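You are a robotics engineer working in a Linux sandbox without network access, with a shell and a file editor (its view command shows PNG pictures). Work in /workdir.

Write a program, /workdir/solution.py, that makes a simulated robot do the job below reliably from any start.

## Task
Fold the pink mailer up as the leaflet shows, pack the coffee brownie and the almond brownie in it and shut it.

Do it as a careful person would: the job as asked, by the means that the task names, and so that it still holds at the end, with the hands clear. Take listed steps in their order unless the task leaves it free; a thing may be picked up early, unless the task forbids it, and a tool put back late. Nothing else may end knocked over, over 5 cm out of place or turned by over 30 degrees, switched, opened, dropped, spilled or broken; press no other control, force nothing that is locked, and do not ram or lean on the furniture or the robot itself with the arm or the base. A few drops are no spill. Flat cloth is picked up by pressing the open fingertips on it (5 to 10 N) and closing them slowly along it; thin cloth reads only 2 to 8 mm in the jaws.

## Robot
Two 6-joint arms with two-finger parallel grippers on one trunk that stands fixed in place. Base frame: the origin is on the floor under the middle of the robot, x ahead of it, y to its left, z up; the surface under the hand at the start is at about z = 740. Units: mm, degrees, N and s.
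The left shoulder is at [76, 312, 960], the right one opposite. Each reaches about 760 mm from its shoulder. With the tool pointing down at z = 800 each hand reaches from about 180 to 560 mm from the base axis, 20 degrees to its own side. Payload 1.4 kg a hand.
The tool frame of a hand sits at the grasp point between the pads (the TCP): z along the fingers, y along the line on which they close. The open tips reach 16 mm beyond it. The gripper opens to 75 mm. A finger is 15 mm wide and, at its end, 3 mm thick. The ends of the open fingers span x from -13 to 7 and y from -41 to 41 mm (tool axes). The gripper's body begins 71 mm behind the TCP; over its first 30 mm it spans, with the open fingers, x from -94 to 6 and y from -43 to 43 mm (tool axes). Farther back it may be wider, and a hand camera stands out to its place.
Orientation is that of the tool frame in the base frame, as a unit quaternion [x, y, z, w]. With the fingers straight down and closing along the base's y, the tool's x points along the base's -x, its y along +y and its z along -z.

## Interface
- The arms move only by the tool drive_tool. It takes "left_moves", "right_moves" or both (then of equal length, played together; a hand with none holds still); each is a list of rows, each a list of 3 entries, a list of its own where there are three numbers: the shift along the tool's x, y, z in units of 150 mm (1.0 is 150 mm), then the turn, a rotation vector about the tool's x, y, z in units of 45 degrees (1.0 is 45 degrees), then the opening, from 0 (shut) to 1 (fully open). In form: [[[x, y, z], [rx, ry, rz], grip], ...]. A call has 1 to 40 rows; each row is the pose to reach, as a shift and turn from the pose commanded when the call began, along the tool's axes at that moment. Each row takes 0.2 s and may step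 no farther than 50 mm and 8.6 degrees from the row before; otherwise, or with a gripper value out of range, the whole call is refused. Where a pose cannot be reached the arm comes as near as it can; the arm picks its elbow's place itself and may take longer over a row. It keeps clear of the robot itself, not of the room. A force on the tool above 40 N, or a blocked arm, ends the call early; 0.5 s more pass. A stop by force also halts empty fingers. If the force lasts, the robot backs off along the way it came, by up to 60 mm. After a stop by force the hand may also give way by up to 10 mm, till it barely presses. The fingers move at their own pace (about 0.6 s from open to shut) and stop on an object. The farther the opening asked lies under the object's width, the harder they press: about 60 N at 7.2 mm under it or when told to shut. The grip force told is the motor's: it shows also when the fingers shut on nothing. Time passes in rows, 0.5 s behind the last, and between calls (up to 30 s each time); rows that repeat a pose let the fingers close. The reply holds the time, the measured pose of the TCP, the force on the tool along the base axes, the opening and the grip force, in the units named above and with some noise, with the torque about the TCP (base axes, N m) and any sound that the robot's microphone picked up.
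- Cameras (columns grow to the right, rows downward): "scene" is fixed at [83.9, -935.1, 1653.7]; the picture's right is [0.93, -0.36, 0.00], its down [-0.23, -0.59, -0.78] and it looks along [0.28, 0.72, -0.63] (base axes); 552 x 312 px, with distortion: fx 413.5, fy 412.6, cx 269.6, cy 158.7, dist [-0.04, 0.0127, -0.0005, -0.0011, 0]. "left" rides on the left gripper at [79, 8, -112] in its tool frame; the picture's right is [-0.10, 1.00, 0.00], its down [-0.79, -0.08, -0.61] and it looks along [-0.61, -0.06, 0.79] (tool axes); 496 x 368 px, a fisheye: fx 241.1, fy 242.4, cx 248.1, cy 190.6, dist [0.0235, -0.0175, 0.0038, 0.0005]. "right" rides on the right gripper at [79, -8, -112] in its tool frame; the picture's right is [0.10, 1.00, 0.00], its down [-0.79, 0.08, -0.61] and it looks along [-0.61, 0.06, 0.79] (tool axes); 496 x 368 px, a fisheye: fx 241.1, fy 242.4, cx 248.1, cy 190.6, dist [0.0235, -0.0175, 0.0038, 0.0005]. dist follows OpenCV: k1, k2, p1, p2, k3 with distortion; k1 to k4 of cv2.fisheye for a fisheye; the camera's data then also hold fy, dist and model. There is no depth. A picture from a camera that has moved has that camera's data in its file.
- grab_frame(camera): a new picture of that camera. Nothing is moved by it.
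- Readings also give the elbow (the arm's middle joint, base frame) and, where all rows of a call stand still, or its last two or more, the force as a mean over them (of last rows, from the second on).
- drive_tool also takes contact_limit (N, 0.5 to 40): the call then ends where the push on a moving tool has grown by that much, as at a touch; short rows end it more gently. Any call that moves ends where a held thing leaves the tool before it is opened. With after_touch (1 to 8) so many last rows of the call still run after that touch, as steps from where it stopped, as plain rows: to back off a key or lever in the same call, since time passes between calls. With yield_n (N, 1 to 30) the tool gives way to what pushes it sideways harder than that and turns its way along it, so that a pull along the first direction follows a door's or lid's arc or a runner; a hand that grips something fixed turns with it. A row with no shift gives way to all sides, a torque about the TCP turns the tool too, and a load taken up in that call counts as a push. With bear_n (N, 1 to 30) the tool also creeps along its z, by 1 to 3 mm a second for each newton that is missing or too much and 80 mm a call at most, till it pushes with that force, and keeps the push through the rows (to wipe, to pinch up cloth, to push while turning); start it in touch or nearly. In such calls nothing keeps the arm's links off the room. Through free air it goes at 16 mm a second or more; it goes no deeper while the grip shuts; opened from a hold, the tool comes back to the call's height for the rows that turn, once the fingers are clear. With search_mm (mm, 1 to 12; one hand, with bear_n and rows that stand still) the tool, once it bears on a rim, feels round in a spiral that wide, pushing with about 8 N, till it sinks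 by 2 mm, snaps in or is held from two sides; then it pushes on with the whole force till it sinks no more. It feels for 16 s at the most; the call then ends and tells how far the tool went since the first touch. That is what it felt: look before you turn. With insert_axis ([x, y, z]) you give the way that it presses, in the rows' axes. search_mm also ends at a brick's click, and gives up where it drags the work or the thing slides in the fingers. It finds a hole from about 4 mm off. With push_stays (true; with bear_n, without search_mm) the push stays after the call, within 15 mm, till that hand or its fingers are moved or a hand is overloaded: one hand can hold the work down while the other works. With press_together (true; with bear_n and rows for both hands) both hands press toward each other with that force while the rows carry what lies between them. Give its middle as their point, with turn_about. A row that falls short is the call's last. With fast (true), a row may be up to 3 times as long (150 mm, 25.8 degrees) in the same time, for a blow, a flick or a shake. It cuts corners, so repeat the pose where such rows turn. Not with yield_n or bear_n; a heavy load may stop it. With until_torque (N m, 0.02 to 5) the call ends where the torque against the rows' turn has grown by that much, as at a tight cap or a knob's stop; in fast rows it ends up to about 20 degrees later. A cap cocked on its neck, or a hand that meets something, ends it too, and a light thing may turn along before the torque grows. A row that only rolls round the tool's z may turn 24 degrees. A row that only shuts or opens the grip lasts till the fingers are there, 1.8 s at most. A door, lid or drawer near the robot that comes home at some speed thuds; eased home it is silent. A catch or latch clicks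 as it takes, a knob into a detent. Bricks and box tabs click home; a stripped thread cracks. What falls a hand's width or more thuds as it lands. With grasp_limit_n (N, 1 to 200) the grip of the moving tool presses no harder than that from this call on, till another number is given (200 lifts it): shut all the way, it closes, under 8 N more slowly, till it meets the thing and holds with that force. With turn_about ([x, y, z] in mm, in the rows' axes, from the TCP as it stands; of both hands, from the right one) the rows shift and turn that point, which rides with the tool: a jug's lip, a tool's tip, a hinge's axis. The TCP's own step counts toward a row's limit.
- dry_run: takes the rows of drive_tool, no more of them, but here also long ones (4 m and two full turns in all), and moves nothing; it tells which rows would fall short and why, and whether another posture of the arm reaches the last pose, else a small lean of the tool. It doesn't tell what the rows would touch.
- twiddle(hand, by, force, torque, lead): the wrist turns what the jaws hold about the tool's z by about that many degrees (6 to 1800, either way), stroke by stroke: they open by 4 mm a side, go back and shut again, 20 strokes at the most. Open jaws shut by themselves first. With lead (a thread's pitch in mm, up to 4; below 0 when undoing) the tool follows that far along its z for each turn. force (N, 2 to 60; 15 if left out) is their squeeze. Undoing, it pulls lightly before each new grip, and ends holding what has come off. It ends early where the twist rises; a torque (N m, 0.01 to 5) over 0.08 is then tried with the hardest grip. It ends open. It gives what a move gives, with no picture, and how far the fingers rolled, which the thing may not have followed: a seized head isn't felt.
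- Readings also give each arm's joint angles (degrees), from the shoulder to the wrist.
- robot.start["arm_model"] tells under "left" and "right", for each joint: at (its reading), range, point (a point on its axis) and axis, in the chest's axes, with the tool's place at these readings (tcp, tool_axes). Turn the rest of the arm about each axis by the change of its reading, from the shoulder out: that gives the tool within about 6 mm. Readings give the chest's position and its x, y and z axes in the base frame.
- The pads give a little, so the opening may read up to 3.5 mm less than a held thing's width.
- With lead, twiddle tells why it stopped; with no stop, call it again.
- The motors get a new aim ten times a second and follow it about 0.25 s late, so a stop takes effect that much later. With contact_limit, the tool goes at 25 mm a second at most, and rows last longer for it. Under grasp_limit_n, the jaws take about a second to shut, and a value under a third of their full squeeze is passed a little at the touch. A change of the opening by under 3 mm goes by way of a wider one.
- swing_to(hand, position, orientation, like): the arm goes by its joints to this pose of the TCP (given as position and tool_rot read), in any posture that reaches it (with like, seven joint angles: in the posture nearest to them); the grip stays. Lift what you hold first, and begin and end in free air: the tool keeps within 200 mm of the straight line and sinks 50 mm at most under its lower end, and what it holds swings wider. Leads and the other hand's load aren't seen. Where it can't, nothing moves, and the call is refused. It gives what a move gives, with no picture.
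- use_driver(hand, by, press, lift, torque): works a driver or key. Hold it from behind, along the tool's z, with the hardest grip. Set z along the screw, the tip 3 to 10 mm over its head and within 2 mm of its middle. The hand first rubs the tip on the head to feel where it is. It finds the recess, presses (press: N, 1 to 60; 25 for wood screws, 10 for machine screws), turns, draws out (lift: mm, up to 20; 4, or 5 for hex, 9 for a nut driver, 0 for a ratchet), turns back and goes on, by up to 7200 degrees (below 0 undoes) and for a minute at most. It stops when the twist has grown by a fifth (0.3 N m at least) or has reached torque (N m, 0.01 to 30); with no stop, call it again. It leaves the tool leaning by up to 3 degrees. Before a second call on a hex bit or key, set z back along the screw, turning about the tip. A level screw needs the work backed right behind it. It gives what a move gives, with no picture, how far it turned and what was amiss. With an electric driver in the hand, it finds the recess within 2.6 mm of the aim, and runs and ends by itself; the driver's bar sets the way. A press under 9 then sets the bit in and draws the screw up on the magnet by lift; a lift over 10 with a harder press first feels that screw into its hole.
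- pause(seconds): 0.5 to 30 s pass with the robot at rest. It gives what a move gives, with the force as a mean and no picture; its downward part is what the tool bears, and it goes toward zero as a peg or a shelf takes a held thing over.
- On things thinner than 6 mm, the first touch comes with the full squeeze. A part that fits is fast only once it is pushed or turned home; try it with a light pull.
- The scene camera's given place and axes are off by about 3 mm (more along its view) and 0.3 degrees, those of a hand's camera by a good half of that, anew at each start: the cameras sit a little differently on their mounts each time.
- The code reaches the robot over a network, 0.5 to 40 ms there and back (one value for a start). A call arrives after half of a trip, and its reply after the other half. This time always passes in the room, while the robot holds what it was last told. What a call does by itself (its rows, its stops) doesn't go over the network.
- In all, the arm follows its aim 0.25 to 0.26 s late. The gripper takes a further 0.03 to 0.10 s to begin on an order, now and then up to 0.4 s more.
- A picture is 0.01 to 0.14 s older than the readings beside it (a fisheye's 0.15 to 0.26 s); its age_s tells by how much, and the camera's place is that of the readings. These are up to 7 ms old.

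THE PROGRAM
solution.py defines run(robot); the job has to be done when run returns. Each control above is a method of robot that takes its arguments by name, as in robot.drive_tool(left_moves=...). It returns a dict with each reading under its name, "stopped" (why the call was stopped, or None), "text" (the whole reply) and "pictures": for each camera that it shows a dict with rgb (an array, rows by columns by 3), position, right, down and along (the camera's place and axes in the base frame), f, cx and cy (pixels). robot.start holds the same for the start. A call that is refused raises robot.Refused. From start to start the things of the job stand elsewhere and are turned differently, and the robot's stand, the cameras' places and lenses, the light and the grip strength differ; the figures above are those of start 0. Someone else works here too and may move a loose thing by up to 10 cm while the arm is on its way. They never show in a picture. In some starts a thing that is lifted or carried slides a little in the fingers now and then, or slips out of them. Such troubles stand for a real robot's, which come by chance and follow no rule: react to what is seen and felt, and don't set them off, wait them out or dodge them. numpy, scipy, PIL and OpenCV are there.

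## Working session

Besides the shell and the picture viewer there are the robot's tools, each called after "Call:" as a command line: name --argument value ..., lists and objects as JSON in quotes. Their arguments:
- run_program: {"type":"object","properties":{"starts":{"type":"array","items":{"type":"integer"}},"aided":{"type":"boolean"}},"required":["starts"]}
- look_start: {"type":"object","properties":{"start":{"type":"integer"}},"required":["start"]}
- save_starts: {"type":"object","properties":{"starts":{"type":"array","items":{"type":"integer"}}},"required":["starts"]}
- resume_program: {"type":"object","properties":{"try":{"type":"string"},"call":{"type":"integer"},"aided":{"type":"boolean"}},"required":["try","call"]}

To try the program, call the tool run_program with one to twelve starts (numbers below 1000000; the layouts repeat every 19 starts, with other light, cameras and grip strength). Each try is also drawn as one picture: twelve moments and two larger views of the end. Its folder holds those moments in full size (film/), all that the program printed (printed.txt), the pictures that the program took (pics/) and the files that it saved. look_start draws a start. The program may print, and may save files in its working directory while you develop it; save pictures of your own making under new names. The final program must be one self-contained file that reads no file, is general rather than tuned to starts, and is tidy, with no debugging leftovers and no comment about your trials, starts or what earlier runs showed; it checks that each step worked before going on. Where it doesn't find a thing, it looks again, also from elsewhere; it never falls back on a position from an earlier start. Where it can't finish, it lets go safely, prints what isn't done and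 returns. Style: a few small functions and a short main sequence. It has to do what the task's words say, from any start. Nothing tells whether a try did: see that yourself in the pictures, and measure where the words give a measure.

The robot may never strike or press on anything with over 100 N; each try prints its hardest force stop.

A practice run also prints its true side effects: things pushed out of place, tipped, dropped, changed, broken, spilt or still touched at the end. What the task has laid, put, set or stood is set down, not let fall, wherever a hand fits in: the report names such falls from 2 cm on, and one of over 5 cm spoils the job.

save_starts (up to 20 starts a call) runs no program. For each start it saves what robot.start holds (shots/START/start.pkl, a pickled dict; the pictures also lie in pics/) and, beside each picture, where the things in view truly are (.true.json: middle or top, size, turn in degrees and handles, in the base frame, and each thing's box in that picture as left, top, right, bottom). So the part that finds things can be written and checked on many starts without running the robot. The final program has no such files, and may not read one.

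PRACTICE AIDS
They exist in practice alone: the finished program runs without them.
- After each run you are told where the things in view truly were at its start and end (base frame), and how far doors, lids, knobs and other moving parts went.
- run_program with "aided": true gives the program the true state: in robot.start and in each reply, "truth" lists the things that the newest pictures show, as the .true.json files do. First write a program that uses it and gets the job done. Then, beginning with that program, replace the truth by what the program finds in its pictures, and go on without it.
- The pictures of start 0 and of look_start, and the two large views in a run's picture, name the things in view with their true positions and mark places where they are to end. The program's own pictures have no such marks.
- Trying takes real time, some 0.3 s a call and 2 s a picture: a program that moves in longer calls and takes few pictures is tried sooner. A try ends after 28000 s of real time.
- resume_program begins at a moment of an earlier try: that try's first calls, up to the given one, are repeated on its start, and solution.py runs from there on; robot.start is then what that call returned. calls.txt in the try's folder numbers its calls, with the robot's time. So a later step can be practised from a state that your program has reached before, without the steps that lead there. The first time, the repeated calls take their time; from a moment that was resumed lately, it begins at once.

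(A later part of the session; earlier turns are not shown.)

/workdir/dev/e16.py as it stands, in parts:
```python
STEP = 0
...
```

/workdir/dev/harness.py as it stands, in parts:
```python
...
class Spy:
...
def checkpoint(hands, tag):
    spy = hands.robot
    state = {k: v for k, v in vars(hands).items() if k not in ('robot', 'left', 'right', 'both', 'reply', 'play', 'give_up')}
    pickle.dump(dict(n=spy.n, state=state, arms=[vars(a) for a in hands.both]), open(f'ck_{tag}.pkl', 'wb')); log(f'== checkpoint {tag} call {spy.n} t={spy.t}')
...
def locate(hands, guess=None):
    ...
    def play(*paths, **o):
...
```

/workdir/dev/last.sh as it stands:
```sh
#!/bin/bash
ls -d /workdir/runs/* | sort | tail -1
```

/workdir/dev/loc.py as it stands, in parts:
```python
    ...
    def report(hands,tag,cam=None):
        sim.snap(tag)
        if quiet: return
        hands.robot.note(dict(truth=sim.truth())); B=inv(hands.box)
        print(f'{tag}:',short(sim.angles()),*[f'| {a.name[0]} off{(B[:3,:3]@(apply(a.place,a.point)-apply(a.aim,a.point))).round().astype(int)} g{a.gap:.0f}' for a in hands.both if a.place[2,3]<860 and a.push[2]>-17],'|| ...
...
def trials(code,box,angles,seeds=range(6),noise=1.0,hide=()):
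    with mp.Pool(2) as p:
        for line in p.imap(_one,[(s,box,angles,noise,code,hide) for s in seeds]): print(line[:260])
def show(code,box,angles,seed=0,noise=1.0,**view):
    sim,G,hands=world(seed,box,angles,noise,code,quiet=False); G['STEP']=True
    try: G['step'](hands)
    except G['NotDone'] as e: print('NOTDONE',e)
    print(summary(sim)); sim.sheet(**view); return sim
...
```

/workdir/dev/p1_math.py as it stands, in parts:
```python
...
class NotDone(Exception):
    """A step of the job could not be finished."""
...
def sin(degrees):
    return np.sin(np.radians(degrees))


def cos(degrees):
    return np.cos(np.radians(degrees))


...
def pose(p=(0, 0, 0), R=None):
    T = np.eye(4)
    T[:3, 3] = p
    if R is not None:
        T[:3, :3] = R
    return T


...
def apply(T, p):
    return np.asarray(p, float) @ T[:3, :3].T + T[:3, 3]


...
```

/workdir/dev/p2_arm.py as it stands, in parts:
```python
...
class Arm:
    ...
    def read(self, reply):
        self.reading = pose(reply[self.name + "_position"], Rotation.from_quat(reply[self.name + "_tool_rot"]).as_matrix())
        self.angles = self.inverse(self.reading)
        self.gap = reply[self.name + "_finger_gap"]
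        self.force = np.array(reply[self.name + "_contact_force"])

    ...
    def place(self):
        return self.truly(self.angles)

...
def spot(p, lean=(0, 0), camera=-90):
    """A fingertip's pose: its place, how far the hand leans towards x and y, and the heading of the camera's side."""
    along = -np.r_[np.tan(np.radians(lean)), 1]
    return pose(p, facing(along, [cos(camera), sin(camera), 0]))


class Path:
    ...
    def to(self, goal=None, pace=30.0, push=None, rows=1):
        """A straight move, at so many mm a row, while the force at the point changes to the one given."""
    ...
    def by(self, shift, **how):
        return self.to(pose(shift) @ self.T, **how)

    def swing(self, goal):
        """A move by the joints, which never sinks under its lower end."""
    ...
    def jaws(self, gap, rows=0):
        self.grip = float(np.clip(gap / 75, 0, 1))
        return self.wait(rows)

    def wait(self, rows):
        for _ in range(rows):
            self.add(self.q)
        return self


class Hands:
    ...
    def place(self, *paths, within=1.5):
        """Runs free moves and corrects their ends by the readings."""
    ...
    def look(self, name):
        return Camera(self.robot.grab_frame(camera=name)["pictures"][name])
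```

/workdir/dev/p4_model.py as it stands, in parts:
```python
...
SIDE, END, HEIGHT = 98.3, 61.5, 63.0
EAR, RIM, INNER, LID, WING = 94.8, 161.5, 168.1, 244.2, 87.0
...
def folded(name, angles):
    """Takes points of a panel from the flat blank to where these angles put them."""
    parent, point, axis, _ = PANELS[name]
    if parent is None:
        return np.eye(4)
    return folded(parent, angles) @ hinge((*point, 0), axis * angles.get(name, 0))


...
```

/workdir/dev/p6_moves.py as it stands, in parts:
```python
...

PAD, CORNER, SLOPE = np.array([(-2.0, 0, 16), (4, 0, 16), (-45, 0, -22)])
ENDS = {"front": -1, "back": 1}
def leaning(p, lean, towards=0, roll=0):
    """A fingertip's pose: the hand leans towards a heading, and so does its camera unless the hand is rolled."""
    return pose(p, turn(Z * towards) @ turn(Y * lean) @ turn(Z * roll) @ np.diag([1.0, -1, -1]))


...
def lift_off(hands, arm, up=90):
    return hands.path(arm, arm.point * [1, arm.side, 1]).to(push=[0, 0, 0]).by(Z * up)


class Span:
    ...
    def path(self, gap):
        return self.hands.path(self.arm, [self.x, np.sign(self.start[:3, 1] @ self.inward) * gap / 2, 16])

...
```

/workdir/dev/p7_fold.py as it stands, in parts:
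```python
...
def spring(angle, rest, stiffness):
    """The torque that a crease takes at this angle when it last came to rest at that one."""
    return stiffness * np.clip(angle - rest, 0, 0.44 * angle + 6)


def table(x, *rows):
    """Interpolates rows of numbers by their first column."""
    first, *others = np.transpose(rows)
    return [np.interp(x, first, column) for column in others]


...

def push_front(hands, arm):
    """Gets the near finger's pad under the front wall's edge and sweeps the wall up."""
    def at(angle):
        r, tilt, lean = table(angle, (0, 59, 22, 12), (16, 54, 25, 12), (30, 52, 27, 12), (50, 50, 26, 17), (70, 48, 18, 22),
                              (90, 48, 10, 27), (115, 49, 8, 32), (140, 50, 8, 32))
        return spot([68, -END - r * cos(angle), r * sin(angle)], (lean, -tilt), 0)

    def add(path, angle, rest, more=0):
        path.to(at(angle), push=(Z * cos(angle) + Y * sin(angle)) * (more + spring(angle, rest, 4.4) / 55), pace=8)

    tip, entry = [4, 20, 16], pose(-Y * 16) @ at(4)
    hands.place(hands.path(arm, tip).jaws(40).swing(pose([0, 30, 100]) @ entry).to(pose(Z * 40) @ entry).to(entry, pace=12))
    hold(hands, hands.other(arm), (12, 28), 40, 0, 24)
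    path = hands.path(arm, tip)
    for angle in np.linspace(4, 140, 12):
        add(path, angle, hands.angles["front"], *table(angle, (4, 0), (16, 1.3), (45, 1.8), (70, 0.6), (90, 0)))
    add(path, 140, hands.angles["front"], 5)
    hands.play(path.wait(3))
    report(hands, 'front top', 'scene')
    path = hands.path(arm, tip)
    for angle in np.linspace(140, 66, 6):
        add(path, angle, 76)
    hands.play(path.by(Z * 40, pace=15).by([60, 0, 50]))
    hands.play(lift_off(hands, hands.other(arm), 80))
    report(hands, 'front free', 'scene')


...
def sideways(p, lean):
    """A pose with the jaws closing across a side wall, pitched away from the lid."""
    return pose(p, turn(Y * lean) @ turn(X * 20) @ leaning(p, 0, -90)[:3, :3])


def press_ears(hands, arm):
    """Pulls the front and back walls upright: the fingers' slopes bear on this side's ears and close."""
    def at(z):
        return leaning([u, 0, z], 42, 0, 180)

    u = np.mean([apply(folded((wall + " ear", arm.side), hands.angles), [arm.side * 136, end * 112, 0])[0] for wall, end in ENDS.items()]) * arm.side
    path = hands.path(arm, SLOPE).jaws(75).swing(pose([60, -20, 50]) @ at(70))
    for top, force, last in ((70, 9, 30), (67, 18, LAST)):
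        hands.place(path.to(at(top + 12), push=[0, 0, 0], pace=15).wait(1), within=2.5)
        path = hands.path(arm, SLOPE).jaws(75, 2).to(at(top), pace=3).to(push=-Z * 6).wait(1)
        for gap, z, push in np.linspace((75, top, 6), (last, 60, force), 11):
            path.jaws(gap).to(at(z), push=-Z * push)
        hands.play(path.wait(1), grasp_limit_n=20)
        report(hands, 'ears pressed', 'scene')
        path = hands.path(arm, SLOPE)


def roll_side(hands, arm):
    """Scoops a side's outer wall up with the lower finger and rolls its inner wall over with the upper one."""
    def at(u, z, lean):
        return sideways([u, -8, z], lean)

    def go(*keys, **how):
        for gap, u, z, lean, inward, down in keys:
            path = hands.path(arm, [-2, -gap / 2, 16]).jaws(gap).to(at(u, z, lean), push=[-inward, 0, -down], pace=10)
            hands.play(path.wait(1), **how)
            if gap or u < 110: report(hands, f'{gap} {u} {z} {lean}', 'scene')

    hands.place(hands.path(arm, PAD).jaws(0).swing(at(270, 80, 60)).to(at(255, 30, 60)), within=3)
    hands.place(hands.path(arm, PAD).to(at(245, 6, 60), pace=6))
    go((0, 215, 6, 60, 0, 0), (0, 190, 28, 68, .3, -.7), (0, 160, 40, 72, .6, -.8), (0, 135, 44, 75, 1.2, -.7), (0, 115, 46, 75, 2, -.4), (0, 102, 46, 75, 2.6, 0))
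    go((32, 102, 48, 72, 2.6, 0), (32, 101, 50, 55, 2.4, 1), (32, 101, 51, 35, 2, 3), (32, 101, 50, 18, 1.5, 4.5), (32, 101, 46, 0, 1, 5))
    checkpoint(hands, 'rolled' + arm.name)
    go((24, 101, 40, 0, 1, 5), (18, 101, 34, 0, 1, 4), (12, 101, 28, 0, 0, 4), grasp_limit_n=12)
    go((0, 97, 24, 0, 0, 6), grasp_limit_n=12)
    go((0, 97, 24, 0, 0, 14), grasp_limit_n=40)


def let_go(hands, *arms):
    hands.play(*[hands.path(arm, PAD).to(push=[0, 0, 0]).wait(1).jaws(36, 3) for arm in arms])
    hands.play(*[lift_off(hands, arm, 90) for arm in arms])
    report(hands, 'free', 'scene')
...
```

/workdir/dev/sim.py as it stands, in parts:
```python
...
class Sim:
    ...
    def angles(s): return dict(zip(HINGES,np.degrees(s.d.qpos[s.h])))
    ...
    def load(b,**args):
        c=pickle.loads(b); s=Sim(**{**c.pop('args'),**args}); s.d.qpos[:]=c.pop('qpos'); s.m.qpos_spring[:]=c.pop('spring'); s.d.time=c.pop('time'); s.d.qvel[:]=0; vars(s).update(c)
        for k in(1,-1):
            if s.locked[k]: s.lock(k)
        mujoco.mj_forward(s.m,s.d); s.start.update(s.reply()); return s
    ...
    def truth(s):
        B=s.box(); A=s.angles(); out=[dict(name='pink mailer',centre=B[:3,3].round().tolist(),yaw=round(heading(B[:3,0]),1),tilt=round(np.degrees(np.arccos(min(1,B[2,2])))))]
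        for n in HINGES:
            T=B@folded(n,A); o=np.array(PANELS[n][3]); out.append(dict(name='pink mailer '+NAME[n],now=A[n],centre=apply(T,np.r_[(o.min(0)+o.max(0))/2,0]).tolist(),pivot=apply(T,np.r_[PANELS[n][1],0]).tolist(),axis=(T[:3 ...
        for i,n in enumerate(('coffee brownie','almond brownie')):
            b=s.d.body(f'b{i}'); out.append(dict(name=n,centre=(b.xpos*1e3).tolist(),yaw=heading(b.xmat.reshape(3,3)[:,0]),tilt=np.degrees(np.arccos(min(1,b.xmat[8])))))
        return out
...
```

```bash
cd /workdir/dev
python3 - <<'EOF'
import re
s=open('p7_fold.py').read()
a=s.index('def press_ears'); b=s.index('def roll_side')
s=s[:a]+'''def square_walls(hands, arm):
    """Stands the front and back walls upright; the other hand keeps them so by bearing on the ears of its side."""
    def at(angle):
        ear = ("back ear", 1)
        top = apply(folded(ear, {"back": angle, ear: hands.angles[ear[0], other.side]}), [EAR + 27, 121.6, 0])
        return leaning(top, 42, 0, 180)

    other, back, front = hands.other(arm), hands.angles["back"], hands.angles["front"]
    finger = SLOPE + Y * 29
    presser = hands.path(other, finger).jaws(58).swing(pose([50, -30, 60]) @ at(back)).to(pose(Z * 22) @ at(back), pace=15)
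    entry = pose(-Y * 12) @ at_front(front - 12)
    hands.place(presser, hands.path(arm, CHISEL).jaws(40).swing(pose([20, -10, 70]) @ entry).to(entry, pace=15), within=2.5)
    hands.play(hands.path(other, finger).to(at(back), pace=4).to(push=-Z * 6).wait(1))
    report(hands, 'landed', 'scene')
    presser, pusher = hands.path(other, finger).wait(3), hands.path(arm, CHISEL)
    for angle, force in np.linspace((front - 12, 0), (92, 3), 6):
        pusher.to(at_front(angle), push=Y * force, pace=12)
    for angle, force in np.linspace((back, 6), (90, 10), 7):
        presser.to(at(angle), push=[0, -1, -force], pace=7)
    hands.play(presser.wait(2), pusher)
    report(hands, 'squared', 'scene')
    hands.play(hands.path(other, SLOPE).to(push=-Z * 20).wait(2))
    report(hands, 'pressed', 'scene')
    hands.play(hands.path(arm, CHISEL).by(-Y * 15, push=[0, 0, 0], pace=8).by([70, 0, 60]))
    report(hands, 'left', 'scene')


'''+s[b:]
s=s.replace('LAST=22','')
s=s.replace('''def push_front(hands, arm):
    """Gets the near finger's pad under the front wall's edge and sweeps the wall up."""
    def at(angle):
        r, tilt, lean = table(angle, (0, 59, 22, 12), (16, 54, 25, 12), (30, 52, 27, 12), (50, 50, 26, 17), (70, 48, 18, 22),
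                              (90, 48, 10, 27), (115, 49, 8, 32), (140, 50, 8, 32))
        return spot([68, -END - r * cos(angle), r * sin(angle)], (lean, -tilt), 0)

    def add(path, angle, rest, more=0):
        path.to(at(angle), push=(Z * cos(angle) + Y * sin(angle)) * (more + spring(angle, rest, 4.4) / 55), pace=8)

    tip, entry = [4, 20, 16], pose(-Y * 16) @ at(4)
    hands.place(hands.path(arm, tip).jaws(40).swing(pose([0, 30, 100]) @ entry).to(pose(Z * 40) @ entry).to(entry, pace=12))
''','''def at_front(angle):
    """The pose of the near fingertip on the outside of the front wall."""
    r, tilt, lean = table(angle, (0, 59, 22, 12), (16, 54, 25, 12), (30, 52, 27, 12), (50, 50, 26, 17), (70, 48, 18, 22),
                          (90, 48, 10, 27), (115, 49, 8, 32), (140, 50, 8, 32))
    return spot([68, -END - r * cos(angle), r * sin(angle)], (lean, -tilt), 0)


def push_front(hands, arm):
    """Gets the near finger's pad under the front wall's edge and sweeps the wall up."""
    def add(path, angle, rest, more=0):
        path.to(at_front(angle), push=(Z * cos(angle) + Y * sin(angle)) * (more + spring(angle, rest, 4.4) / 55), pace=8)

    tip, entry = CHISEL, pose(-Y * 16) @ at_front(4)
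    hands.place(hands.path(arm, tip).jaws(40).swing(pose([0, 30, 100]) @ entry).to(pose(Z * 40) @ entry).to(pose(Z * 16) @ entry, pace=12), within=3)
    hands.place(hands.path(arm, tip).to(entry, pace=4))
''')
open('p7_fold.py','w').write(s)
s=open('p6_moves.py').read()
s=s.replace("PAD, CORNER, SLOPE = np.array([(-2.0, 0, 16), (4, 0, 16), (-45, 0, -22)])","PAD, CORNER, SLOPE, CHISEL = np.array([(-2.0, 0, 16), (4, 0, 16), (-45, 0, -22), (4, 20, 16)])")
open('p6_moves.py','w').write(s)
EOF
cat > /tmp/a3.py <<'EOF'
import sys; sys.path.insert(0,'/workdir/dev')
from loc import *
code='''
def step(hands): square_walls(hands,hands.right)
'''
A={'back':56,'inner':16,'front':65,'front ear':89,'back ear':80}
show(code,(436,-2,-90),A,eye=(-100,-560,330),at=(0,0,65),size=(300,220),span=480)
trials(code,(436,-2,-90),A,range(1,9))
EOF
cat f.sh; python3 /tmp/a3.py 2>&1 | ./f.sh 250
```

```text
#!/bin/bash
sed 's/ Linner=1.//g; s/_finger//g; s/front_ear/FE/g; s/back_ear/BE/g; s/[LR][FB]E=9[01] //g; s/[LR][FB]E=89 //g' | cut -c1-${1:-240}
landed: F=65 B=56 RBE=80 Rinner=16 LBE=79 | l off[-1  3 -1] g58 | r off[0 0 0] g40 || l-2>LBE:5.0@-99,73,65
squared: F=75 B=82 RBE=80 Rinner=15 LBE=65 Lwing=-10 | l off[-3  7  3] g58 | r off[-3 22  9] g40 || r+0>front:0.5@22,-79,61 l+0>LFE:4.8@-93,-24,61 l+1>LFE:3.3@-94,-24,61 l-3>Lwing:0.2@-132,84,98 l-2>LBE:3.0@-105,44,63
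pressed: F=77 B=80 RBE=80 Rinner=15 LBE=66 Lwing=-9 | r off[-3 22  9] g40 || l+0>LFE:5.2@-93,-22,60 l+1>LFE:2.9@-93,-22,60 l-2>LBE:11.6@-105,46,64
left: F=78 B=80 RBE=80 Rinner=15 LBE=66 Lwing=-9 || l+0>LFE:4.7@-93,-22,59 l+1>LFE:2.3@-94,-21,59 l-2>LBE:12.5@-105,46,64
F=78 B=80 RBE=80 Rinner=15 LBE=66 Lwing=-9 | moved 14,30,16   t15  | l>LBE:13 r>front:1 l>Lwing:1 l>LFE:5
1: F=77 B=76 RFE=88 RBE=78 Rinner=16 LBE=62 Lwing=-8 | moved 16,33,19   t15  | l>LBE:15 r>front:1 l>LFE:11
2: F=79 B=77 RBE=82 Rinner=15 LBE=61 Lwing=-9 | moved 14,31,17   t15  | l>LBE:14 r>front:2 l>LFE:9
3: F=78 B=80 RBE=78 Rinner=15 LBE=65 Lwing=-10 | moved 14,29,17   t15  | l>LBE:12 r>front:1 l>LFE:9
4: F=79 B=83 RBE=80 Rinner=15 LBE=67 Lwing=-11 | moved 13,30,16   t15  | l>LBE:11 r>front:1 l>LFE:10
5: F=78 B=80 RBE=79 Rinner=15 LBE=69 Lwing=-10 | moved 13,29,15   t15  | l>LBE:18 r>front:2 l>LFE:10
6: F=78 B=80 RBE=81 Rinner=17 LBE=67 Lwing=-9 | moved 12,26,14   t15  | l>LBE:11 r>front:2 l>LFE:9
7: F=77 B=79 RBE=80 Rinner=16 LBE=67 Lwing=-9 | moved 15,34,18   t15  | l>LBE:11 r>front:2 l>Lwing:1 l>LFE:10
8: F=77 B=80 RBE=83 Rinner=17 LBE=61 Lwing=-10 | moved 15,30,18   t15  | l>LBE:13 r>front:1 l>LFE:10
```

```bash
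cd /workdir/dev; python3 - <<'EOF'
s=open('p7_fold.py').read()
a=s.index('def square_walls'); b=s.index('def roll_side')
s=s[:a]+'''def square_walls(hands, arm):
    """Stands the front and back walls upright by bearing on their ears; the other hand keeps them so."""
    def path(wall):
        return hands.path(arms[wall], SLOPE + Y * 29 * ENDS[wall])

    def at(wall, share):
        ear, first = (wall + " ear", 1), hands.angles[wall]
        panel = folded(ear, {wall: first + share * (91 - first), ear: hands.angles[ear[0], arms[wall].side]})
        return leaning(apply(panel, [EAR + 27, ENDS[wall] * 121.6, 0]), 42, 0, 180)

    arms = {"front": arm, "back": hands.other(arm)}
    hands.place(*[path(wall).jaws(58).swing(pose([50, -20, 60]) @ at(wall, 0)).to(pose(Z * 20) @ at(wall, 0), pace=15) for wall in arms], within=2.5)
    hands.play(*[path(wall).to(at(wall, 0), pace=4).to(push=-Z * 6).wait(1) for wall in arms])
    report(hands, 'landed', 'scene')
    paths = {wall: path(wall) for wall in arms}
    for wall in arms:
        for share in np.linspace(0, 1, 8)[1:]:
            paths[wall].to(at(wall, share), push=[0, -ENDS[wall], -6 - 5 * share], pace=7)
    hands.play(*[path.wait(2) for path in paths.values()])
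    report(hands, 'squared', 'scene')
    hands.play(hands.path(arms["back"], SLOPE).to(push=-Z * 20).wait(2))
    report(hands, 'pressed', 'scene')
    hands.play(lift_off(hands, arm, 30).by([70, 0, 20]))
    report(hands, 'left', 'scene')


'''+s[b:]
open('p7_fold.py','w').write(s)
EOF
python3 /tmp/a3.py 2>&1 | ./f.sh 250
```

```text
landed: F=65 B=55 RBE=80 Rinner=16 LBE=79 | l off[-1  1  0] g58 | r off[ 0 -2 -1] g58 || r-2>RFE:6.4@94,-64,65 l-2>LBE:5.1@-98,74,65
squared: F=92 B=92 lid=-8 RBE=80 Rinner=16 LBE=78 Lwing=-5 | l off[-1 -1  1] g58 | r off[-1 -1  1] g58 || RFE>floor:0.9@95,-3,1 LFE>floor:1.0@-96,-3,1 r-2>RFE:10.8@93,-46,60 RBE>Router:1.9@103,4,1 LBE>Louter:0.5@-106,4,1 l-1>LBE:11.9@-97,44,60
pressed: F=92 B=92 lid=-8 RBE=80 Rinner=16 LBE=81 Lwing=-5 | r off[-1  0  0] g58 || RFE>floor:2.0@94,-3,1 LFE>floor:2.0@-96,-3,1 r-2>RFE:10.5@93,-46,60 l+1>LFE:5.2@-94,-36,59 RBE>Router:0.3@103,4,2 l-1>LBE:13.5@-96,44,60 l-2>LBE:1.5@-97,44,60
left: F=92 B=92 lid=-8 RBE=80 Rinner=16 LBE=81 Lwing=-5 || RFE>floor:0.8@94,-3,1 LFE>floor:0.8@-95,-3,1 l+1>LFE:7.3@-93,-36,59 RBE>Router:0.2@103,4,2 l-1>LBE:11.8@-96,44,60 l-2>LBE:0.2@-97,44,60
F=92 B=92 lid=-8 RBE=80 Rinner=16 LBE=81 Lwing=-5 | moved 0,0,-0   t15  | r>RFE:11 l>LBE:14 l>LFE:7
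1: F=92 B=92 lid=-6 RBE=78 Rinner=17 LBE=78 Lwing=-3 | moved 0,0,-0   t15  | l>LBE:13 r>RFE:11 l>LFE:8
2: F=92 B=92 lid=-8 RBE=82 Rinner=16 LBE=80 Lwing=-5 | moved 0,0,-0   t15  | r>RFE:12 l>LBE:10 l>Lwing:1 l>LFE:7
3: F=92 B=92 lid=-9 RBE=79 Rinner=15 LBE=79 Lwing=-4 | moved -0,1,-0   t15  | l>LBE:11 r>RFE:12 l>Lwing:1 l>LFE:14 r>RBE:5
4: F=92 B=92 lid=-7 RBE=80 Rinner=16 LBE=81 Lwing=-4 | moved 0,0,-0   t15  | l>LBE:10 r>RFE:12 l>LFE:6
5: F=92 B=92 lid=-6 RFE=93 RBE=79 Rinner=16 LBE=84 Lwing=-4 | moved 0,0,-0   t15 limit0 | r>RFE:12 l>LBE:17 l>Lwing:1 l>LFE:6
6: F=92 B=92 lid=-8 RBE=81 Rinner=18 LBE=81 Lwing=-6 | moved 0,0,-0   t13  | r>RFE:13 l>LBE:15 l>LFE:8
7: F=92 B=92 lid=-7 RFE=93 RBE=80 Rinner=17 LBE=82 Lwing=-4 | moved 0,0,-0   t15 limit0 | r>RFE:8 l>LBE:15 l>LFE:8
8: F=92 B=92 lid=-7 RFE=92 RBE=83 Rinner=18 LBE=80 Lwing=-4 | moved 0,0,-0   t15  | r>RFE:12 l>LBE:15 l>Lwing:2 l>LFE:7
```

```bash
cd /workdir/dev
cat > /tmp/a3.py <<'EOF'
import sys; sys.path.insert(0,'/workdir/dev')
from loc import *
code='''
def step(hands):
    square_walls(hands,hands.right); roll_side(hands,hands.right); let_go(hands,hands.right); hands.play(lift_off(hands,hands.left)); report(hands,'end')
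'''
A={'back':56,'inner':16,'front':65,'front ear':89,'back ear':80}
show(code,(436,-2,-90),A,eye=(100,-560,330),at=(40,0,65),size=(260,190),span=480,cols=5)
trials(code,(436,-2,-90),A,range(1,7))
EOF
python3 /tmp/a3.py 2>&1 | sed -E 's/ l[-+][0-9]>L[a-z_]*:[^ ]*//g; s/ l_finger[-+][0-9]>L[a-z_]*:[^ ]*//g; s/ L[a-z_]*>(floor|Louter):[^ ]*//g' | ./f.sh 250 | tail -n +5
```

```text
0 102 46 75: F=92 B=90 lid=-7 Router=90 Rrim=4 Rinner=12 LBE=82 Lwing=-5 | r off[ 1 -1  5] g-1 || RFE>floor:0.5@94,-3,1 RBE>Router:2.1@96,48,61 r+0>Router:4.9@99,-16,53
32 102 48 72: F=92 B=90 lid=-7 Router=90 Rrim=5 Rinner=12 LFE=94 LBE=88 Lwing=-5 Louter=9 | r off[ 0 -1  4] g32 || RFE>floor:1.3@95,-3,1 RFE>Router:0.7@96,-59,62 RBE>Router:2.0@96,47,61 r+0>Router:5.5@99,-16,53
32 101 50 55: F=92 B=90 lid=-6 Router=91 Rrim=4 Rinner=12 LFE=88 LBE=78 Lwing=-5 Louter=7 | r off[14 -2  0] g32 || RFE>Router:3.3@96,-59,62 RBE>Router:6.3@96,56,62 r+0>Router:12.9@99,-16,53
32 101 51 35: F=92 B=90 lid=-5 Router=90 Rrim=4 Rinner=11 LBE=77 Lwing=-5 | r off[ 26  -2 -14] g32 || RFE>floor:0.5@95,-3,1 RFE>Router:1.8@96,-59,62 RBE>Router:2.3@96,61,62 r+0>Router:7.3@99,-16,53
32 101 50 18: F=92 B=90 lid=-5 Router=90 Rinner=10 LBE=77 Lwing=-5 | r off[29 -2 -7] g32 || RFE>floor:1.0@95,-3,1 RFE>Router:0.6@96,-59,62 RBE>Router:2.3@96,49,61 r+0>Router:6.5@99,-16,48
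32 101 46 0: F=92 B=90 lid=-5 Router=90 Rrim=25 Rinner=10 LBE=77 Lwing=-5 | r off[32 -1  8] g31 || RFE>Router:2.7@96,-51,61 RBE>Router:4.2@96,55,62 r+1>Rrim:7.9@96,-24,70 r+1>Rinner:3.4@96,-24,70
24 101 40 0: F=92 B=90 lid=-5 Router=90 Rrim=24 Rinner=9 LBE=77 Lwing=-5 | r off[26 -1  9] g24 || RFE>Router:1.9@96,-48,61 RBE>Router:4.9@96,55,62 r+1>Rrim:8.0@96,-25,70 r+1>Rinner:3.7@96,-25,70
18 101 34 0: F=92 B=90 lid=-5 Router=90 Rrim=23 Rinner=9 LBE=77 Lwing=-5 | r off[22  0 10] g18 || RFE>Router:1.7@96,-47,61 RBE>Router:3.8@96,54,61 r+1>Rrim:6.9@97,-27,70 r+1>Rinner:3.2@96,-27,70
12 101 28 0: F=92 B=90 lid=-5 Router=90 Rrim=22 Rinner=10 LBE=77 Lwing=-5 | r off[17  0 11] g12 || RFE>Router:1.6@96,-47,61 RBE>Router:2.3@96,49,61 r+1>Rrim:8.3@98,-27,67 r+2>Rrim:3.3@97,-28,70 r+2>Rinner:3.9@96,-28,70
0 97 24 0: F=92 B=90 lid=-5 Router=90 Rrim=25 Rinner=14 LBE=77 Lwing=-5 | r off[17 -5 -1] g-1 || RFE>floor:0.8@95,-3,1 RFE>Router:0.6@96,-59,62 RBE>Router:2.1@96,48,61 r+2>Rrim:5.6@96,-37,70 r+2>Rinner:2.0@96,-38,70
0 97 24 0: F=92 B=90 lid=-5 Router=90 Rrim=26 Rinner=14 LBE=77 Lwing=-5 | r off[17 -5 -3] g-2 || RFE>floor:1.0@95,-3,1 RFE>Router:1.3@96,-59,62 RBE>Router:1.6@96,62,62 r+2>Rrim:10.5@96,-38,70 r+3>Rrim:8.3@96,-38,70 r+3>Rinner:1.2@96,-39,70
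free: F=92 B=90 lid=-5 Router=81 Rrim=17 Rinner=17 LFE=93 LBE=83 Lwing=-5 Louter=5 || RFE>floor:0.5@95,-3,2 RBE>Router:0.5@97,3,4 r+0>Rinner:0.9@93,-12,105
end: F=73 B=67 lid=-5 RBE=80 Router=49 Rrim=15 Rinner=18 LBE=80 Lwing=-5 || r+0>Rinner:1.0@152,-3,116
F=73 B=67 lid=-5 RBE=80 Router=49 Rrim=15 Rinner=18 LBE=80 Lwing=-5 | moved -70,18,-11   t48  | r>RFE:11 l>LBE:20 l>LFE:12 r>Rinner:7 r>Rrim:13 r>Router:17 r_body>Rinner:1
1: F=72 B=66 lid=-3 RBE=78 Router=43 Rrim=11 Rinner=17 LBE=76 Lwing=-3 | moved -73,20,-10   t48  | l>LBE:20 r>RFE:11 l>LFE:11 r>Rinner:8 r>Rrim:15 r>Router:13 r_body>Rinner:1
2: F=73 B=67 lid=-6 RBE=83 Router=53 Rrim=15 Rinner=16 LBE=79 Lwing=-5 | moved -65,13,-10   t48  | r>RFE:12 l>LBE:19 l>Lwing:1 l>LFE:11 r>Rinner:9 r>Rrim:36 r>Router:1
3: F=75 B=69 lid=-6 RFE=33 RBE=79 Rrim=38 Rinner=34 LBE=78 Lwing=-4 | moved 1,2,0   t49  | l>LBE:12 r>RFE:12 l>Lwing:1 l>LFE:14 r>RBE:5 r>Rinner:9 r>floor:13 r>R
4: F=74 B=68 lid=-5 RBE=81 Router=52 Rrim=16 Rinner=18 LBE=83 Lwing=-4 | moved -64,15,-9   t48  | l>LBE:15 r>RFE:12 l>LFE:11 r>Rinner:5 r>Rrim:14 r>Router:14
5: F=74 B=67 lid=-3 RBE=80 Router=56 Rrim=10 Rinner=14 LBE=82 Lwing=-4 Louter=4 | moved -65,6,-10   t48 limit0 | r>RFE:12 l>LBE:21 l>Lwing:1 l>LFE:10 r>Rinner:9 r>Rrim:11 r_f
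6: F=73 B=67 lid=-5 RBE=81 Router=51 Rrim=15 Rinner=21 LBE=81 Lwing=-6 | moved -67,17,-10   t47  | r>RFE:13 l>LBE:19 l>LFE:11 r>Rinner:6 r>Rrim:13 r>Router:16
```

View /workdir/v/m.png

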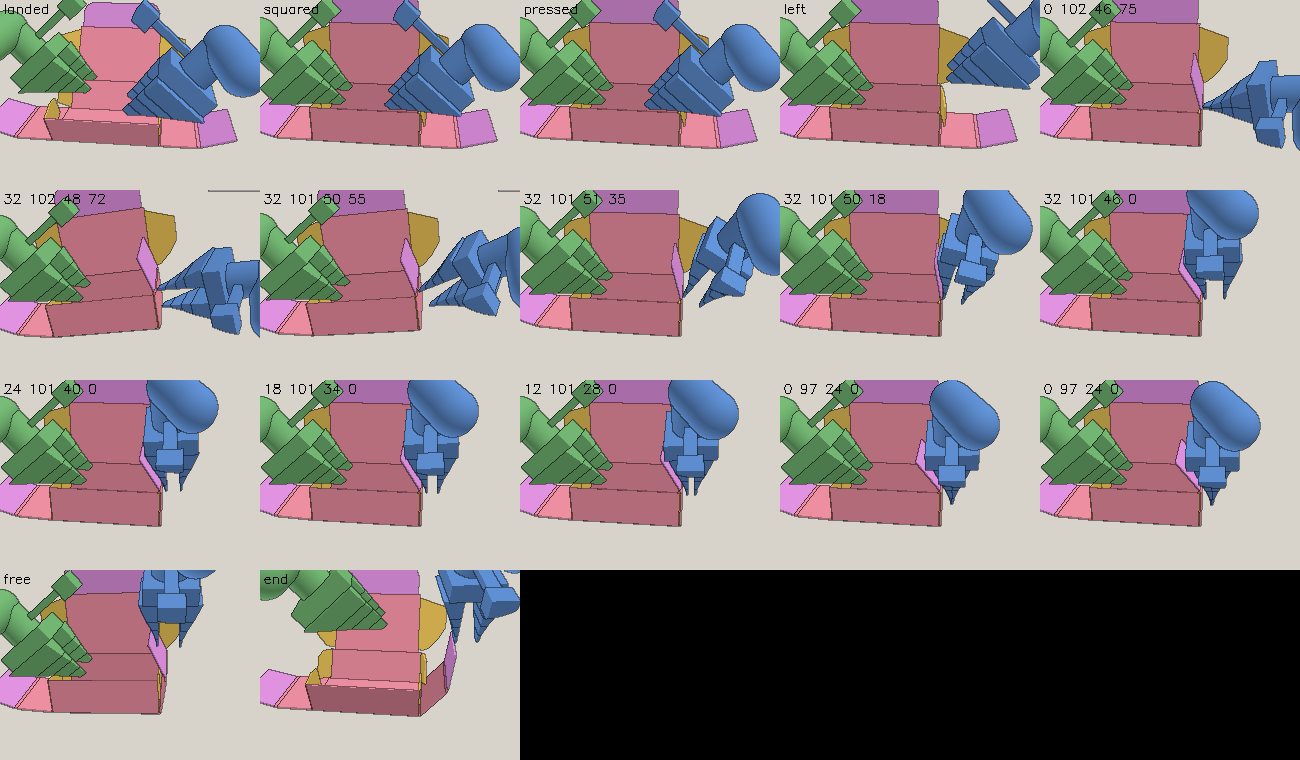

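```bash
cd /workdir/dev; python3 - <<'EOF'
s=open('p7_fold.py').read()
a=s.index('def roll_side'); b=s.index('def let_go')
s=s[:a]+'''def roll_side(hands, arm):
    """Scoops a side up by its inner wall and pinches it over the ears till its tabs click."""
    def add(path, outer, bend, reach, gap, lean, inward, down):
        angles = {("outer", 1): outer, ("rim", 1): bend / 2, ("inner", 1): bend / 2}
        touch = apply(folded(("inner", 1), angles), [INNER + reach, -8, -2])
        path.jaws(gap).to(sideways(touch, lean) @ pose(-Y * gap / 2), push=[-inward, 0, -down], pace=16)

    hands.place(hands.path(arm, PAD).jaws(0).swing(sideways([270, -8, 80], 60)).to(sideways([255, -8, 30], 60)), within=3)
    hands.place(hands.path(arm, PAD).to(sideways([245, -8, 6], 60), pace=6))
    path = hands.path(arm, PAD).to(sideways([216, -8, 6], 60), pace=10)
    for key in ((12, 28, 38, 0, 70, 0.2, -0.4), (28, 40, 34, 0, 76, 0.6, -0.4), (38, 48, 32, 28, 77, 0.8, -0.2), (48, 55, 31, 56, 78, 0.9, 0),
                (66, 76, 30, 56, 76, 1.6, 0.4), (76, 90, 30, 50, 59, 2, 1), (84, 104, 30, 45, 44, 2.4, 1.6), (89, 120, 30, 39, 31, 2.6, 2.4),
                (90, 136, 30, 32, 22, 2.6, 3), (90, 152, 30, 24, 14, 2.4, 3.4), (90, 168, 30, 16, 6, 2, 4), (90, 180, 30, 9, 0, 1, 4)):
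        add(path, *key)
        if STEP:
            hands.play(path.wait(1), grasp_limit_n=20); report(hands, str(key[:2]), 'scene'); path = hands.path(arm, PAD)
    hands.play(path.wait(1), grasp_limit_n=20)
    checkpoint(hands, 'rolled' + arm.name)
    hands.play(hands.path(arm, PAD).jaws(0, 4), grasp_limit_n=40)
    report(hands, 'pinched', 'scene')


'''+s[b:]
open('p7_fold.py','w').write(s)
EOF
cat > g.sh <<'EOF'
#!/bin/bash
# like f.sh, without the left holder's contacts
sed -E 's/ l_finger[-+][0-9]>L[a-z_]*:[^ ]*//g; s/ [LR][a-z_]*_ear>floor:[^ ]*//g; s/ L[a-z_]*>(floor|Louter):[^ ]*//g; s/ l>L[a-z_]*:[0-9]*//g' | /workdir/dev/f.sh ${1:-240}
EOF
chmod +x g.sh; python3 /tmp/a3.py 2>&1 | ./g.sh 250 | tail -n +5
```

```text
(12, 28): F=92 B=91 lid=-7 RBE=81 Router=11 Rrim=14 Rinner=19 LBE=82 Lwing=-5 | r off[ 1  0 -1] g-1 || RBE>Router:3.7@106,4,3 r+0>Rinner:1.0@194,-14,39
(28, 40): F=92 B=89 lid=-8 RBE=82 Router=25 Rrim=24 Rinner=27 LBE=82 Lwing=-5 | r off[ 0 -1  0] g-1 || RBE>Router:4.4@105,4,5 r+0>Rinner:1.0@170,-14,66
(38, 48): F=92 B=89 lid=-8 RBE=84 Router=34 Rrim=29 Rinner=33 LBE=82 Lwing=-5 | r off[ 0 -2  1] g28 || RBE>Router:1.9@102,4,5 r+0>Rinner:1.0@151,-16,80
(48, 55): F=92 B=89 lid=-8 RBE=85 Router=41 Rrim=35 Rinner=35 LBE=82 Lwing=-5 | r off[ 0 -1  2] g56 || RBE>Router:1.3@101,3,5 r+0>Rinner:1.4@134,-15,86
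(66, 76): F=92 B=89 lid=-8 RBE=88 Router=73 Rrim=32 Rinner=28 LBE=82 Lwing=-5 | r off[ 0 -1  4] g56 || RBE>Router:0.6@98,3,4 r-0>Router:1.9@110,-14,34 r+0>Rinner:1.4@97,-15,88
(76, 90): F=92 B=89 lid=-8 Router=90 Rrim=33 Rinner=25 LBE=81 Lwing=-5 | r off[-4  0  6] g50 || RBE>Router:0.6@96,45,61 r+0>Rinner:2.3@75,-14,82
(84, 104): F=92 B=90 lid=-7 Router=90 Rrim=52 Rinner=34 LBE=81 Lwing=-5 | r off[0 1 6] g45 || RFE>Router:1.4@96,-59,62 RBE>Router:1.9@96,61,62 r-0>Router:2.5@99,-13,38 r+0>Rinner:2.9@68,-13,70
(89, 120): F=91 B=91 lid=-7 Router=91 Rrim=63 Rinner=46 LBE=81 Lwing=-5 | r off[2 1 6] g39 || Rinner>front:5.0@87,-59,63 RFE>Router:2.4@96,-61,62 RBE>Router:3.7@96,53,61 r-0>Router:4.3@99,-13,38 r+0>Rinner:3.4@66,-13,59
(90, 136): F=91 B=91 lid=-8 Router=91 Rrim=64 Rinner=63 LBE=81 Lwing=-5 | r off[2 1 7] g32 || Rrim>front:5.6@95,-59,63 Rinner>front:4.1@90,-59,63 RFE>Router:2.2@96,-61,62 Rrim>back:7.2@95,59,63 Rinner>back:0.3@90,59,63 Rrim>Rwing:2.6@92,60,66 RBE>Rou
(90, 152): F=91 B=91 lid=-8 Router=90 Rrim=64 Rinner=82 LBE=81 Lwing=-5 | r off[2 1 7] g25 || Rrim>front:6.0@95,-59,63 Rinner>front:4.1@92,-59,63 RFE>Router:1.7@96,-61,62 Rrim>back:7.5@95,59,63 Rinner>back:1.2@92,59,63 Rrim>Rwing:1.9@92,60,66 RBE>Rou
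(90, 168): F=91 B=91 lid=-8 Router=90 Rrim=65 Rinner=99 LBE=81 Lwing=-5 | r off[2 1 7] g17 || Rrim>front:8.4@95,-59,63 Rinner>front:4.3@92,-59,63 RFE>Router:1.1@96,-61,62 Rrim>back:10.5@95,59,63 Rinner>back:1.6@92,59,63 Rrim>Rwing:1.7@92,60,66 RBE>Ro
(90, 180): F=91 B=91 lid=-8 Router=90 Rrim=68 Rinner=110 LBE=81 Lwing=-5 | r off[2 2 6] g10 || Rrim>front:10.7@95,-59,63 Rinner>front:5.5@92,-59,63 RFE>Router:0.4@97,-2,45 RFE>Rinner:3.3@93,-59,62 Rrim>back:13.1@95,59,63 Rinner>back:4.3@92,59,63 Rrim
pinched: F=91 B=91 lid=-8 Router=90 Rrim=68 Rinner=112 LBE=81 Lwing=-5 | r off[3 2 6] g9 || Rrim>front:14.4@95,-59,63 Rinner>front:6.6@92,-59,63 RFE>Router:0.7@97,-2,45 RFE>Rinner:5.0@93,-57,4 Rrim>back:17.7@95,59,63 Rinner>back:4.3@92,59,63 RBE>Rout
free: F=91 B=91 lid=-8 RBE=87 Router=44 Rrim=33 Rinner=58 LBE=80 Lwing=-5 ||
end: F=74 B=68 lid=-5 RBE=80 Router=44 Rrim=33 Rinner=58 LBE=80 Lwing=-5 || 
F=74 B=68 lid=-5 RBE=80 Router=44 Rrim=33 Rinner=58 LBE=80 Lwing=-5 | moved 2,1,0   t43  | r>RFE:11 l>LBE:14 l>LFE:11 r>Rinner:28 r>Router:26
1: F=73 B=67 lid=-3 RBE=78 Router=43 Rrim=34 Rinner=57 LBE=77 Lwing=-3 | moved 1,1,0   t36  | l>LBE:13 r>RFE:11 l>LFE:11 r>Rinner:29 r>Router:32
2: F=74 B=68 lid=-6 RBE=83 Router=44 Rrim=32 Rinner=60 LBE=79 Lwing=-5 | moved 1,0,0   t37  | r>RFE:12 l>LBE:10 l>Lwing:1 l>LFE:11 r>Rinner:29 r>Router:30
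3: F=75 B=69 lid=-6 RBE=79 Router=44 Rrim=34 Rinner=60 LBE=79 Lwing=-4 | moved 0,2,1   t37  | l>LBE:12 r>RFE:12 l>Lwing:1 l>LFE:14 r>RBE:5 r>Rinner:31 r>Router:2
4: F=74 B=68 lid=-5 RBE=81 Router=44 Rrim=34 Rinner=60 LBE=82 Lwing=-4 | moved 1,1,0   t36  | l>LBE:10 r>RFE:12 l>LFE:10 r>Rinner:32 r>Router:32
5: F=74 B=68 lid=-5 RBE=80 Router=44 Rrim=35 Rinner=58 LBE=81 Lwing=-4 | moved 1,1,-0   t36 limit0 | r>RFE:12 l>LBE:17 l>Lwing:1 l>LFE:13 r>Rinner:29 r>Router:25
6: F=73 B=67 lid=-5 RBE=81 Router=43 Rrim=31 Rinner=59 LBE=80 Lwing=-6 | moved 1,0,0   t35  | r>RFE:13 l>LBE:15 l>LFE:12 r>Rinner:34 r>Router:24
```

```bash
cd /workdir; cat dev/e16.py dev/mk.py dev/log.sh; python3 - <<'EOF'
import json,glob
f=sorted(glob.glob('/workdir/shots/17/pics/*scene*.true.json'))[0]
d=json.load(open(f))
d=d if isinstance(d,list) else d.get('things',d)
for t in d:
    if 'right' in t['name'] or 'front wall' in t['name'] or 'back wall' in t['name']: print({k:v for k,v in t.items() if k not in('box',)})
EOF
```

```text
STEP = 0
def need(ok):
    if not ok: raise NotDone('step failed')
def experiment(hands):
    L, R = hands.both; locate(hands)
    push_front(hands, R); locate(hands); need(hands.angles['front'] > 58)
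    checkpoint(hands, 'front')
    fold_ears(hands, R); locate(hands); need(min(hands.angles['front ear', 1], hands.angles['back ear', 1]) > 65)
    checkpoint(hands, 'earsR')
    fold_ears(hands, L); locate(hands); need(min(hands.angles['front ear', -1], hands.angles['back ear', -1]) > 65)
    checkpoint(hands, 'ears')
    roll_side(hands, R); locate(hands)
    checkpoint(hands, 'sideR')
#!/usr/bin/env python3
"""mk.py experiment [run checkpoint]: builds solution.py for a development run"""
import sys,glob,base64,pickle
src=''.join(open(f).read() for f in sorted(glob.glob('/workdir/dev/p[0-9]*_*.py')))+open('/workdir/dev/harness.py').read()+open(f'/workdir/dev/{sys.argv[1]}.py').read()
if len(sys.argv)>2:
    f=glob.glob(f'/workdir/runs/{sys.argv[2]}*/ck_{sys.argv[3]}.pkl')[0]; b=open(f,'rb').read()
    src=src.replace('RESUME = None','RESUME = %r'%base64.b64encode(b).decode()); print('resume',f.split('/')[-2],'call',pickle.loads(b)['n'])
compile(src,'solution.py','exec'); open('/workdir/solution.py','w').write(src)
#!/bin/bash
grep -v "^ *\(File\|~\|\^\|try:\|if not ok\|Traceback\)" $(/workdir/dev/last.sh)/log.txt | cut -c1-${1:-230}
{'name': 'pink mailer right front ear', 'centre': [293.0, -154.0, 741.0], 'handles': [[297.0, -176.0, 741.0]], 'moves': 'turns', 'axis': [-1.0, -0.01, 0.0], 'pivot': [291.0, -127.0, 741.0], 'now': -0.0, 'shut_open': [90.0, 0.0]}
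{'name': 'pink mailer right outer wall', 'centre': [385.0, -161.0, 741.0], 'moves': 'turns', 'axis': [-1.0, -0.01, 0.0], 'pivot': [384.0, -130.0, 741.0], 'now': 0.0, 'shut_open': [90.0, 0.0]}
{'name': 'pink mailer right wall top', 'centre': [385.0, -196.0, 741.0], 'moves': 'turns', 'axis': [-1.0, -0.01, 0.0], 'pivot': [385.0, -193.0, 741.0], 'now': 0.0, 'shut_open': [90.0, 0.0]}
{'name': 'pink mailer right inner wall', 'centre': [385.0, -231.0, 741.0], 'handles': [[385.0, -254.0, 741.0]], 'moves': 'turns', 'axis': [-1.0, -0.01, 0.0], 'pivot': [385.0, -200.0, 741.0], 'now': 0.0, 'shut_open': [90.0, 0.0]}
{'name': 'pink mailer front wall', 'centre': [291.0, -32.0, 741.0], 'moves': 'turns', 'axis': [-0.01, 1.0, 0.0], 'pivot': [322.0, -32.0, 741.0], 'now': 0.0, 'shut_open': [90.0, 0.0]}
{'name': 'pink mailer right back ear', 'centre': [476.0, -153.0, 741.0], 'handles': [[472.0, -175.0, 741.0]], 'moves': 'turns', 'axis': [-1.0, -0.01, 0.0], 'pivot': [478.0, -126.0, 741.0], 'now': 0.0, 'shut_open': [90.0, 0.0]}
{'name': 'pink mailer back wall', 'centre': [477.0, -31.0, 741.0], 'moves': 'turns', 'axis': [0.01, -1.0, 0.0], 'pivot': [445.0, -31.0, 741.0], 'now': -0.0, 'shut_open': [90.0, 0.0]}
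{'name': 'pink mailer right lid wing', 'centre': [570.0, -141.0, 741.0], 'handles': [[583.0, -163.0, 741.0]], 'moves': 'turns', 'axis': [-1.0, -0.01, 0.0], 'pivot': [567.0, -117.0, 741.0], 'now': 0.0, 'shut_open': [90.0, 0.0]}
```

```bash
cd /workdir; cat > dev/e18.py <<'EOF'
STEP = 1
def need(ok):
    if not ok: raise NotDone('step failed')
def experiment(hands):
    L, R = hands.both; locate(hands)
    square_walls(hands, R); hands.look('right'); hands.look('left')
    checkpoint(hands, 'square')
    need(min(hands.robot.truth[n]['now'] for n in ('front wall', 'back wall')) > 83)
    roll_side(hands, R); hands.look('right')
    let_go(hands, R); hands.play(lift_off(hands, L)); locate(hands)
    checkpoint(hands, 'sideR')
EOF
python3 dev/mk.py e18 024 ears
```

```text
resume 024_start17 call 199
```

Call:
resume_program --try "024_start17" --call 199 --aided true

```text
start 17: the program ran to its end; ended at 443 s after 16 calls; force stops 1, the hardest at 40 N; side effects: post box left back ear is still touched; picture: runs/025_start17/film.png
truly, at the start (base frame, mm): pink mailer middle [384.0, -31.0, 741.0], turned -90.0 degrees; coffee brownie middle [540.0, 257.0, 750.0], turned 69.0 degrees; pink mailer inside top [388.0, -31.0, 743.0], turned -90.0 degrees; almond brownie middle [364.0, -406.0, 750.0], turned -140.0 degrees; pink mailer right front ear middle [293.0, -154.0, 741.0], turned to -0.0 degrees (shut 90.0, open 0.0); pink mailer right outer wall middle [385.0, -161.0, 741.0], turned to 0.0 degrees (shut 90.0, open 0.0); pink mailer right wall top middle [385.0, -196.0, 741.0], turned to 0.0 degrees (shut 90.0, open 0.0); pink mailer right inner wall middle [385.0, -231.0, 741.0], turned to 0.0 degrees (shut 90.0, open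 0.0); pink mailer front wall middle [291.0, -32.0, 741.0], turned to 0.0 degrees (shut 90.0, open 0.0); pink mailer right back ear middle [476.0, -153.0, 741.0], turned to 0.0 degrees (shut 90.0, open 0.0); pink mailer back wall middle [477.0, -31.0, 741.0], turned to -0.0 degrees (shut 90.0, open 0.0); pink mailer left front ear middle [291.0, 90.0, 741.0], turned to -0.0 degrees (shut 90.0, open 0.0); pink mailer left outer wall middle [383.0, 99.0, 741.0], turned to 0.0 degrees (shut 90.0, open 0.0); pink mailer right lid wing middle [570.0, -141.0, 741.0], turned to 0.0 degrees (shut 90.0, open 0.0); pink mailer left inner wall middle [382.0, 168.0, 741.0], turned to 0.0 degrees (shut 90.0, open 0.0); pink mailer lid middle [568.0, -30.0, 741.0], turned to -0.0 degrees (shut 90.0, open 0.0)
truly, at the end (base frame, mm): pink mailer middle [425.0, 5.0, 742.0], turned -84.0 degrees; coffee brownie middle [540.0, 257.0, 750.0], turned 69.0 degrees; pink mailer inside top [429.0, 5.0, 743.0], turned -84.0 degrees; almond brownie middle [364.0, -406.0, 750.0], turned -140.0 degrees; pink mailer left back ear middle [470.0, 103.0, 782.0], turned to 93.6 degrees (shut 90.0, open 0.0); pink mailer back wall middle [503.0, 13.0, 768.0], turned to 57.0 degrees (shut 90.0, open 0.0); pink mailer right front ear middle [391.0, -101.0, 778.0], turned to 75.5 degrees (shut 90.0, open 0.0); pink mailer left front ear middle [373.0, 95.0, 778.0], turned to 90.7 degrees (shut 90.0, open 0.0); pink mailer right back ear middle [491.0, -94.0, 781.0], turned to 68.8 degrees (shut 90.0, open 0.0); pink mailer left outer wall middle [412.0, 134.0, 742.0], turned to 0.1 degrees (shut 90.0, open 0.0); pink mailer left lid wing middle [553.0, 128.0, 836.0], turned to -1.5 degrees (shut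 90.0, open 0.0); pink mailer lid middle [563.0, 18.0, 836.0], turned to -12.1 degrees (shut 90.0, open 0.0); pink mailer right outer wall middle [437.0, -125.0, 742.0], turned to 0.1 degrees (shut 90.0, open 0.0); pink mailer right wall top middle [441.0, -159.0, 742.0], turned to 0.7 degrees (shut 90.0, open 0.0); pink mailer right inner wall middle [444.0, -192.0, 751.0], turned to 16.6 degrees (shut 90.0, open 0.0); pink mailer left wall top middle [408.0, 169.0, 742.0], turned to 0.7 degrees (shut 90.0, open 0.0)
truly, parts that move: pink mailer right front ear turns from 90 (shut) to 0 (open) degrees: -0 at the start, -11.5 to 168 on the way, 75.5 at the end; pink mailer right outer wall turns from 90 (shut) to 0 (open) degrees: 0 at the start, -0.1 to 0.1 on the way, 0.1 at the end; pink mailer right wall top turns from 90 (shut) to 0 (open) degrees: 0 at the start, 0 to 0.7 on the way, 0.7 at the end; pink mailer right inner wall turns from 90 (shut) to 0 (open) degrees: 0 at the start, 0 to 16.6 on the way, 16.6 at the end; pink mailer front wall turns from 90 (shut) to 0 (open) degrees: 0 at the start, 0 to 140.4 on the way, 92.2 at the end; pink mailer right back ear turns from 90 (shut) to 0 (open) degrees: 0 at the start, 0 to 152.7 on the way, 68.8 at the end; pink mailer back wall turns from 90 (shut) to 0 (open) degrees: -0 at the start, -0 to 68.8 on the way, 57 at the end; pink mailer left front ear turns from 90 (shut) to 0 (open) degrees: -0 at the start, -11.5 to 172 on the way, 90.7 at the end
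Traceback (most recent call last):
  File "solution.py", line 912, in run
    try: experiment(hands)
         ~~~~~~~~~~^^^^^^^
  File "solution.py", line 936, in experiment
    need(min(hands.robot.truth[n]['now'] for n in ('front wall', 'back wall')) > 83)
    ~~~~^^^^^^^^^^^^^^^^^^^^^^^^^^^^^^^^^^^^^^^^^^^^^^^^^^^^^^^^^^^^^^^^^^^^^^^^^^^^
  File "solution.py", line 931, in need
    if not ok: raise NotDone('step failed')
               ^^^^^^^^^^^^^^^^^^^^^^^^^^^^
<run_path>.NotDone: step failed
```

```bash
cd /workdir; dev/log.sh 260
```

```text
  located 437.1 -2.7 -88.9 F=64 Lbe=80 Lfe=91 Liw=16 Rbe=80 Rfe=88 Riw=17 box=437,-3,-89,0
#207 landed: B=36 F=76 Lbe=128 Llw=-7 Lid=-13 Rfe=80 box=432,2,-93,0 | l tip(-83,133,59) off(16,11,33) F(-1,2,-13) g58/0N | r tip(98,-70,59) off(2,-6,-7) F(0,1,-4) g58/0N
#209 squared: B=62 F=92 Lbe=91 Llw=-2 Rbe=69 Rfe=74 box=424,5,-85,0 | l tip(-120,53,55) off(-19,18,-4) F(4,-5,-9) g58/3N | r tip(102,-48,55) off(8,-14,-5) F(-3,4,-12) g58/0N
#211 pressed: B=58 Lbe=94 | l tip(-120,28,50) off(-19,22,-10) F(4,-5,-16) g58/3N | r tip(102,-48,55) off(8,-13,-5) F(-3,4,-12) g58/2N
#213 left: Rfe=76 box=425,5,-84,0 | l tip(-120,29,49) off(-19,23,-11) F(3,-6,-16) g58/2N | r tip(169,-30,109) off(5,4,0) F(-2,-1,-1) g58/0N
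== checkpoint square call 215 t=443.0
    need(min(hands.robot.truth[n]['now'] for n in ('front wall', 'back wall')) > 83)
<run_path>.NotDone: step failed

wall 60 sim 443.0
```

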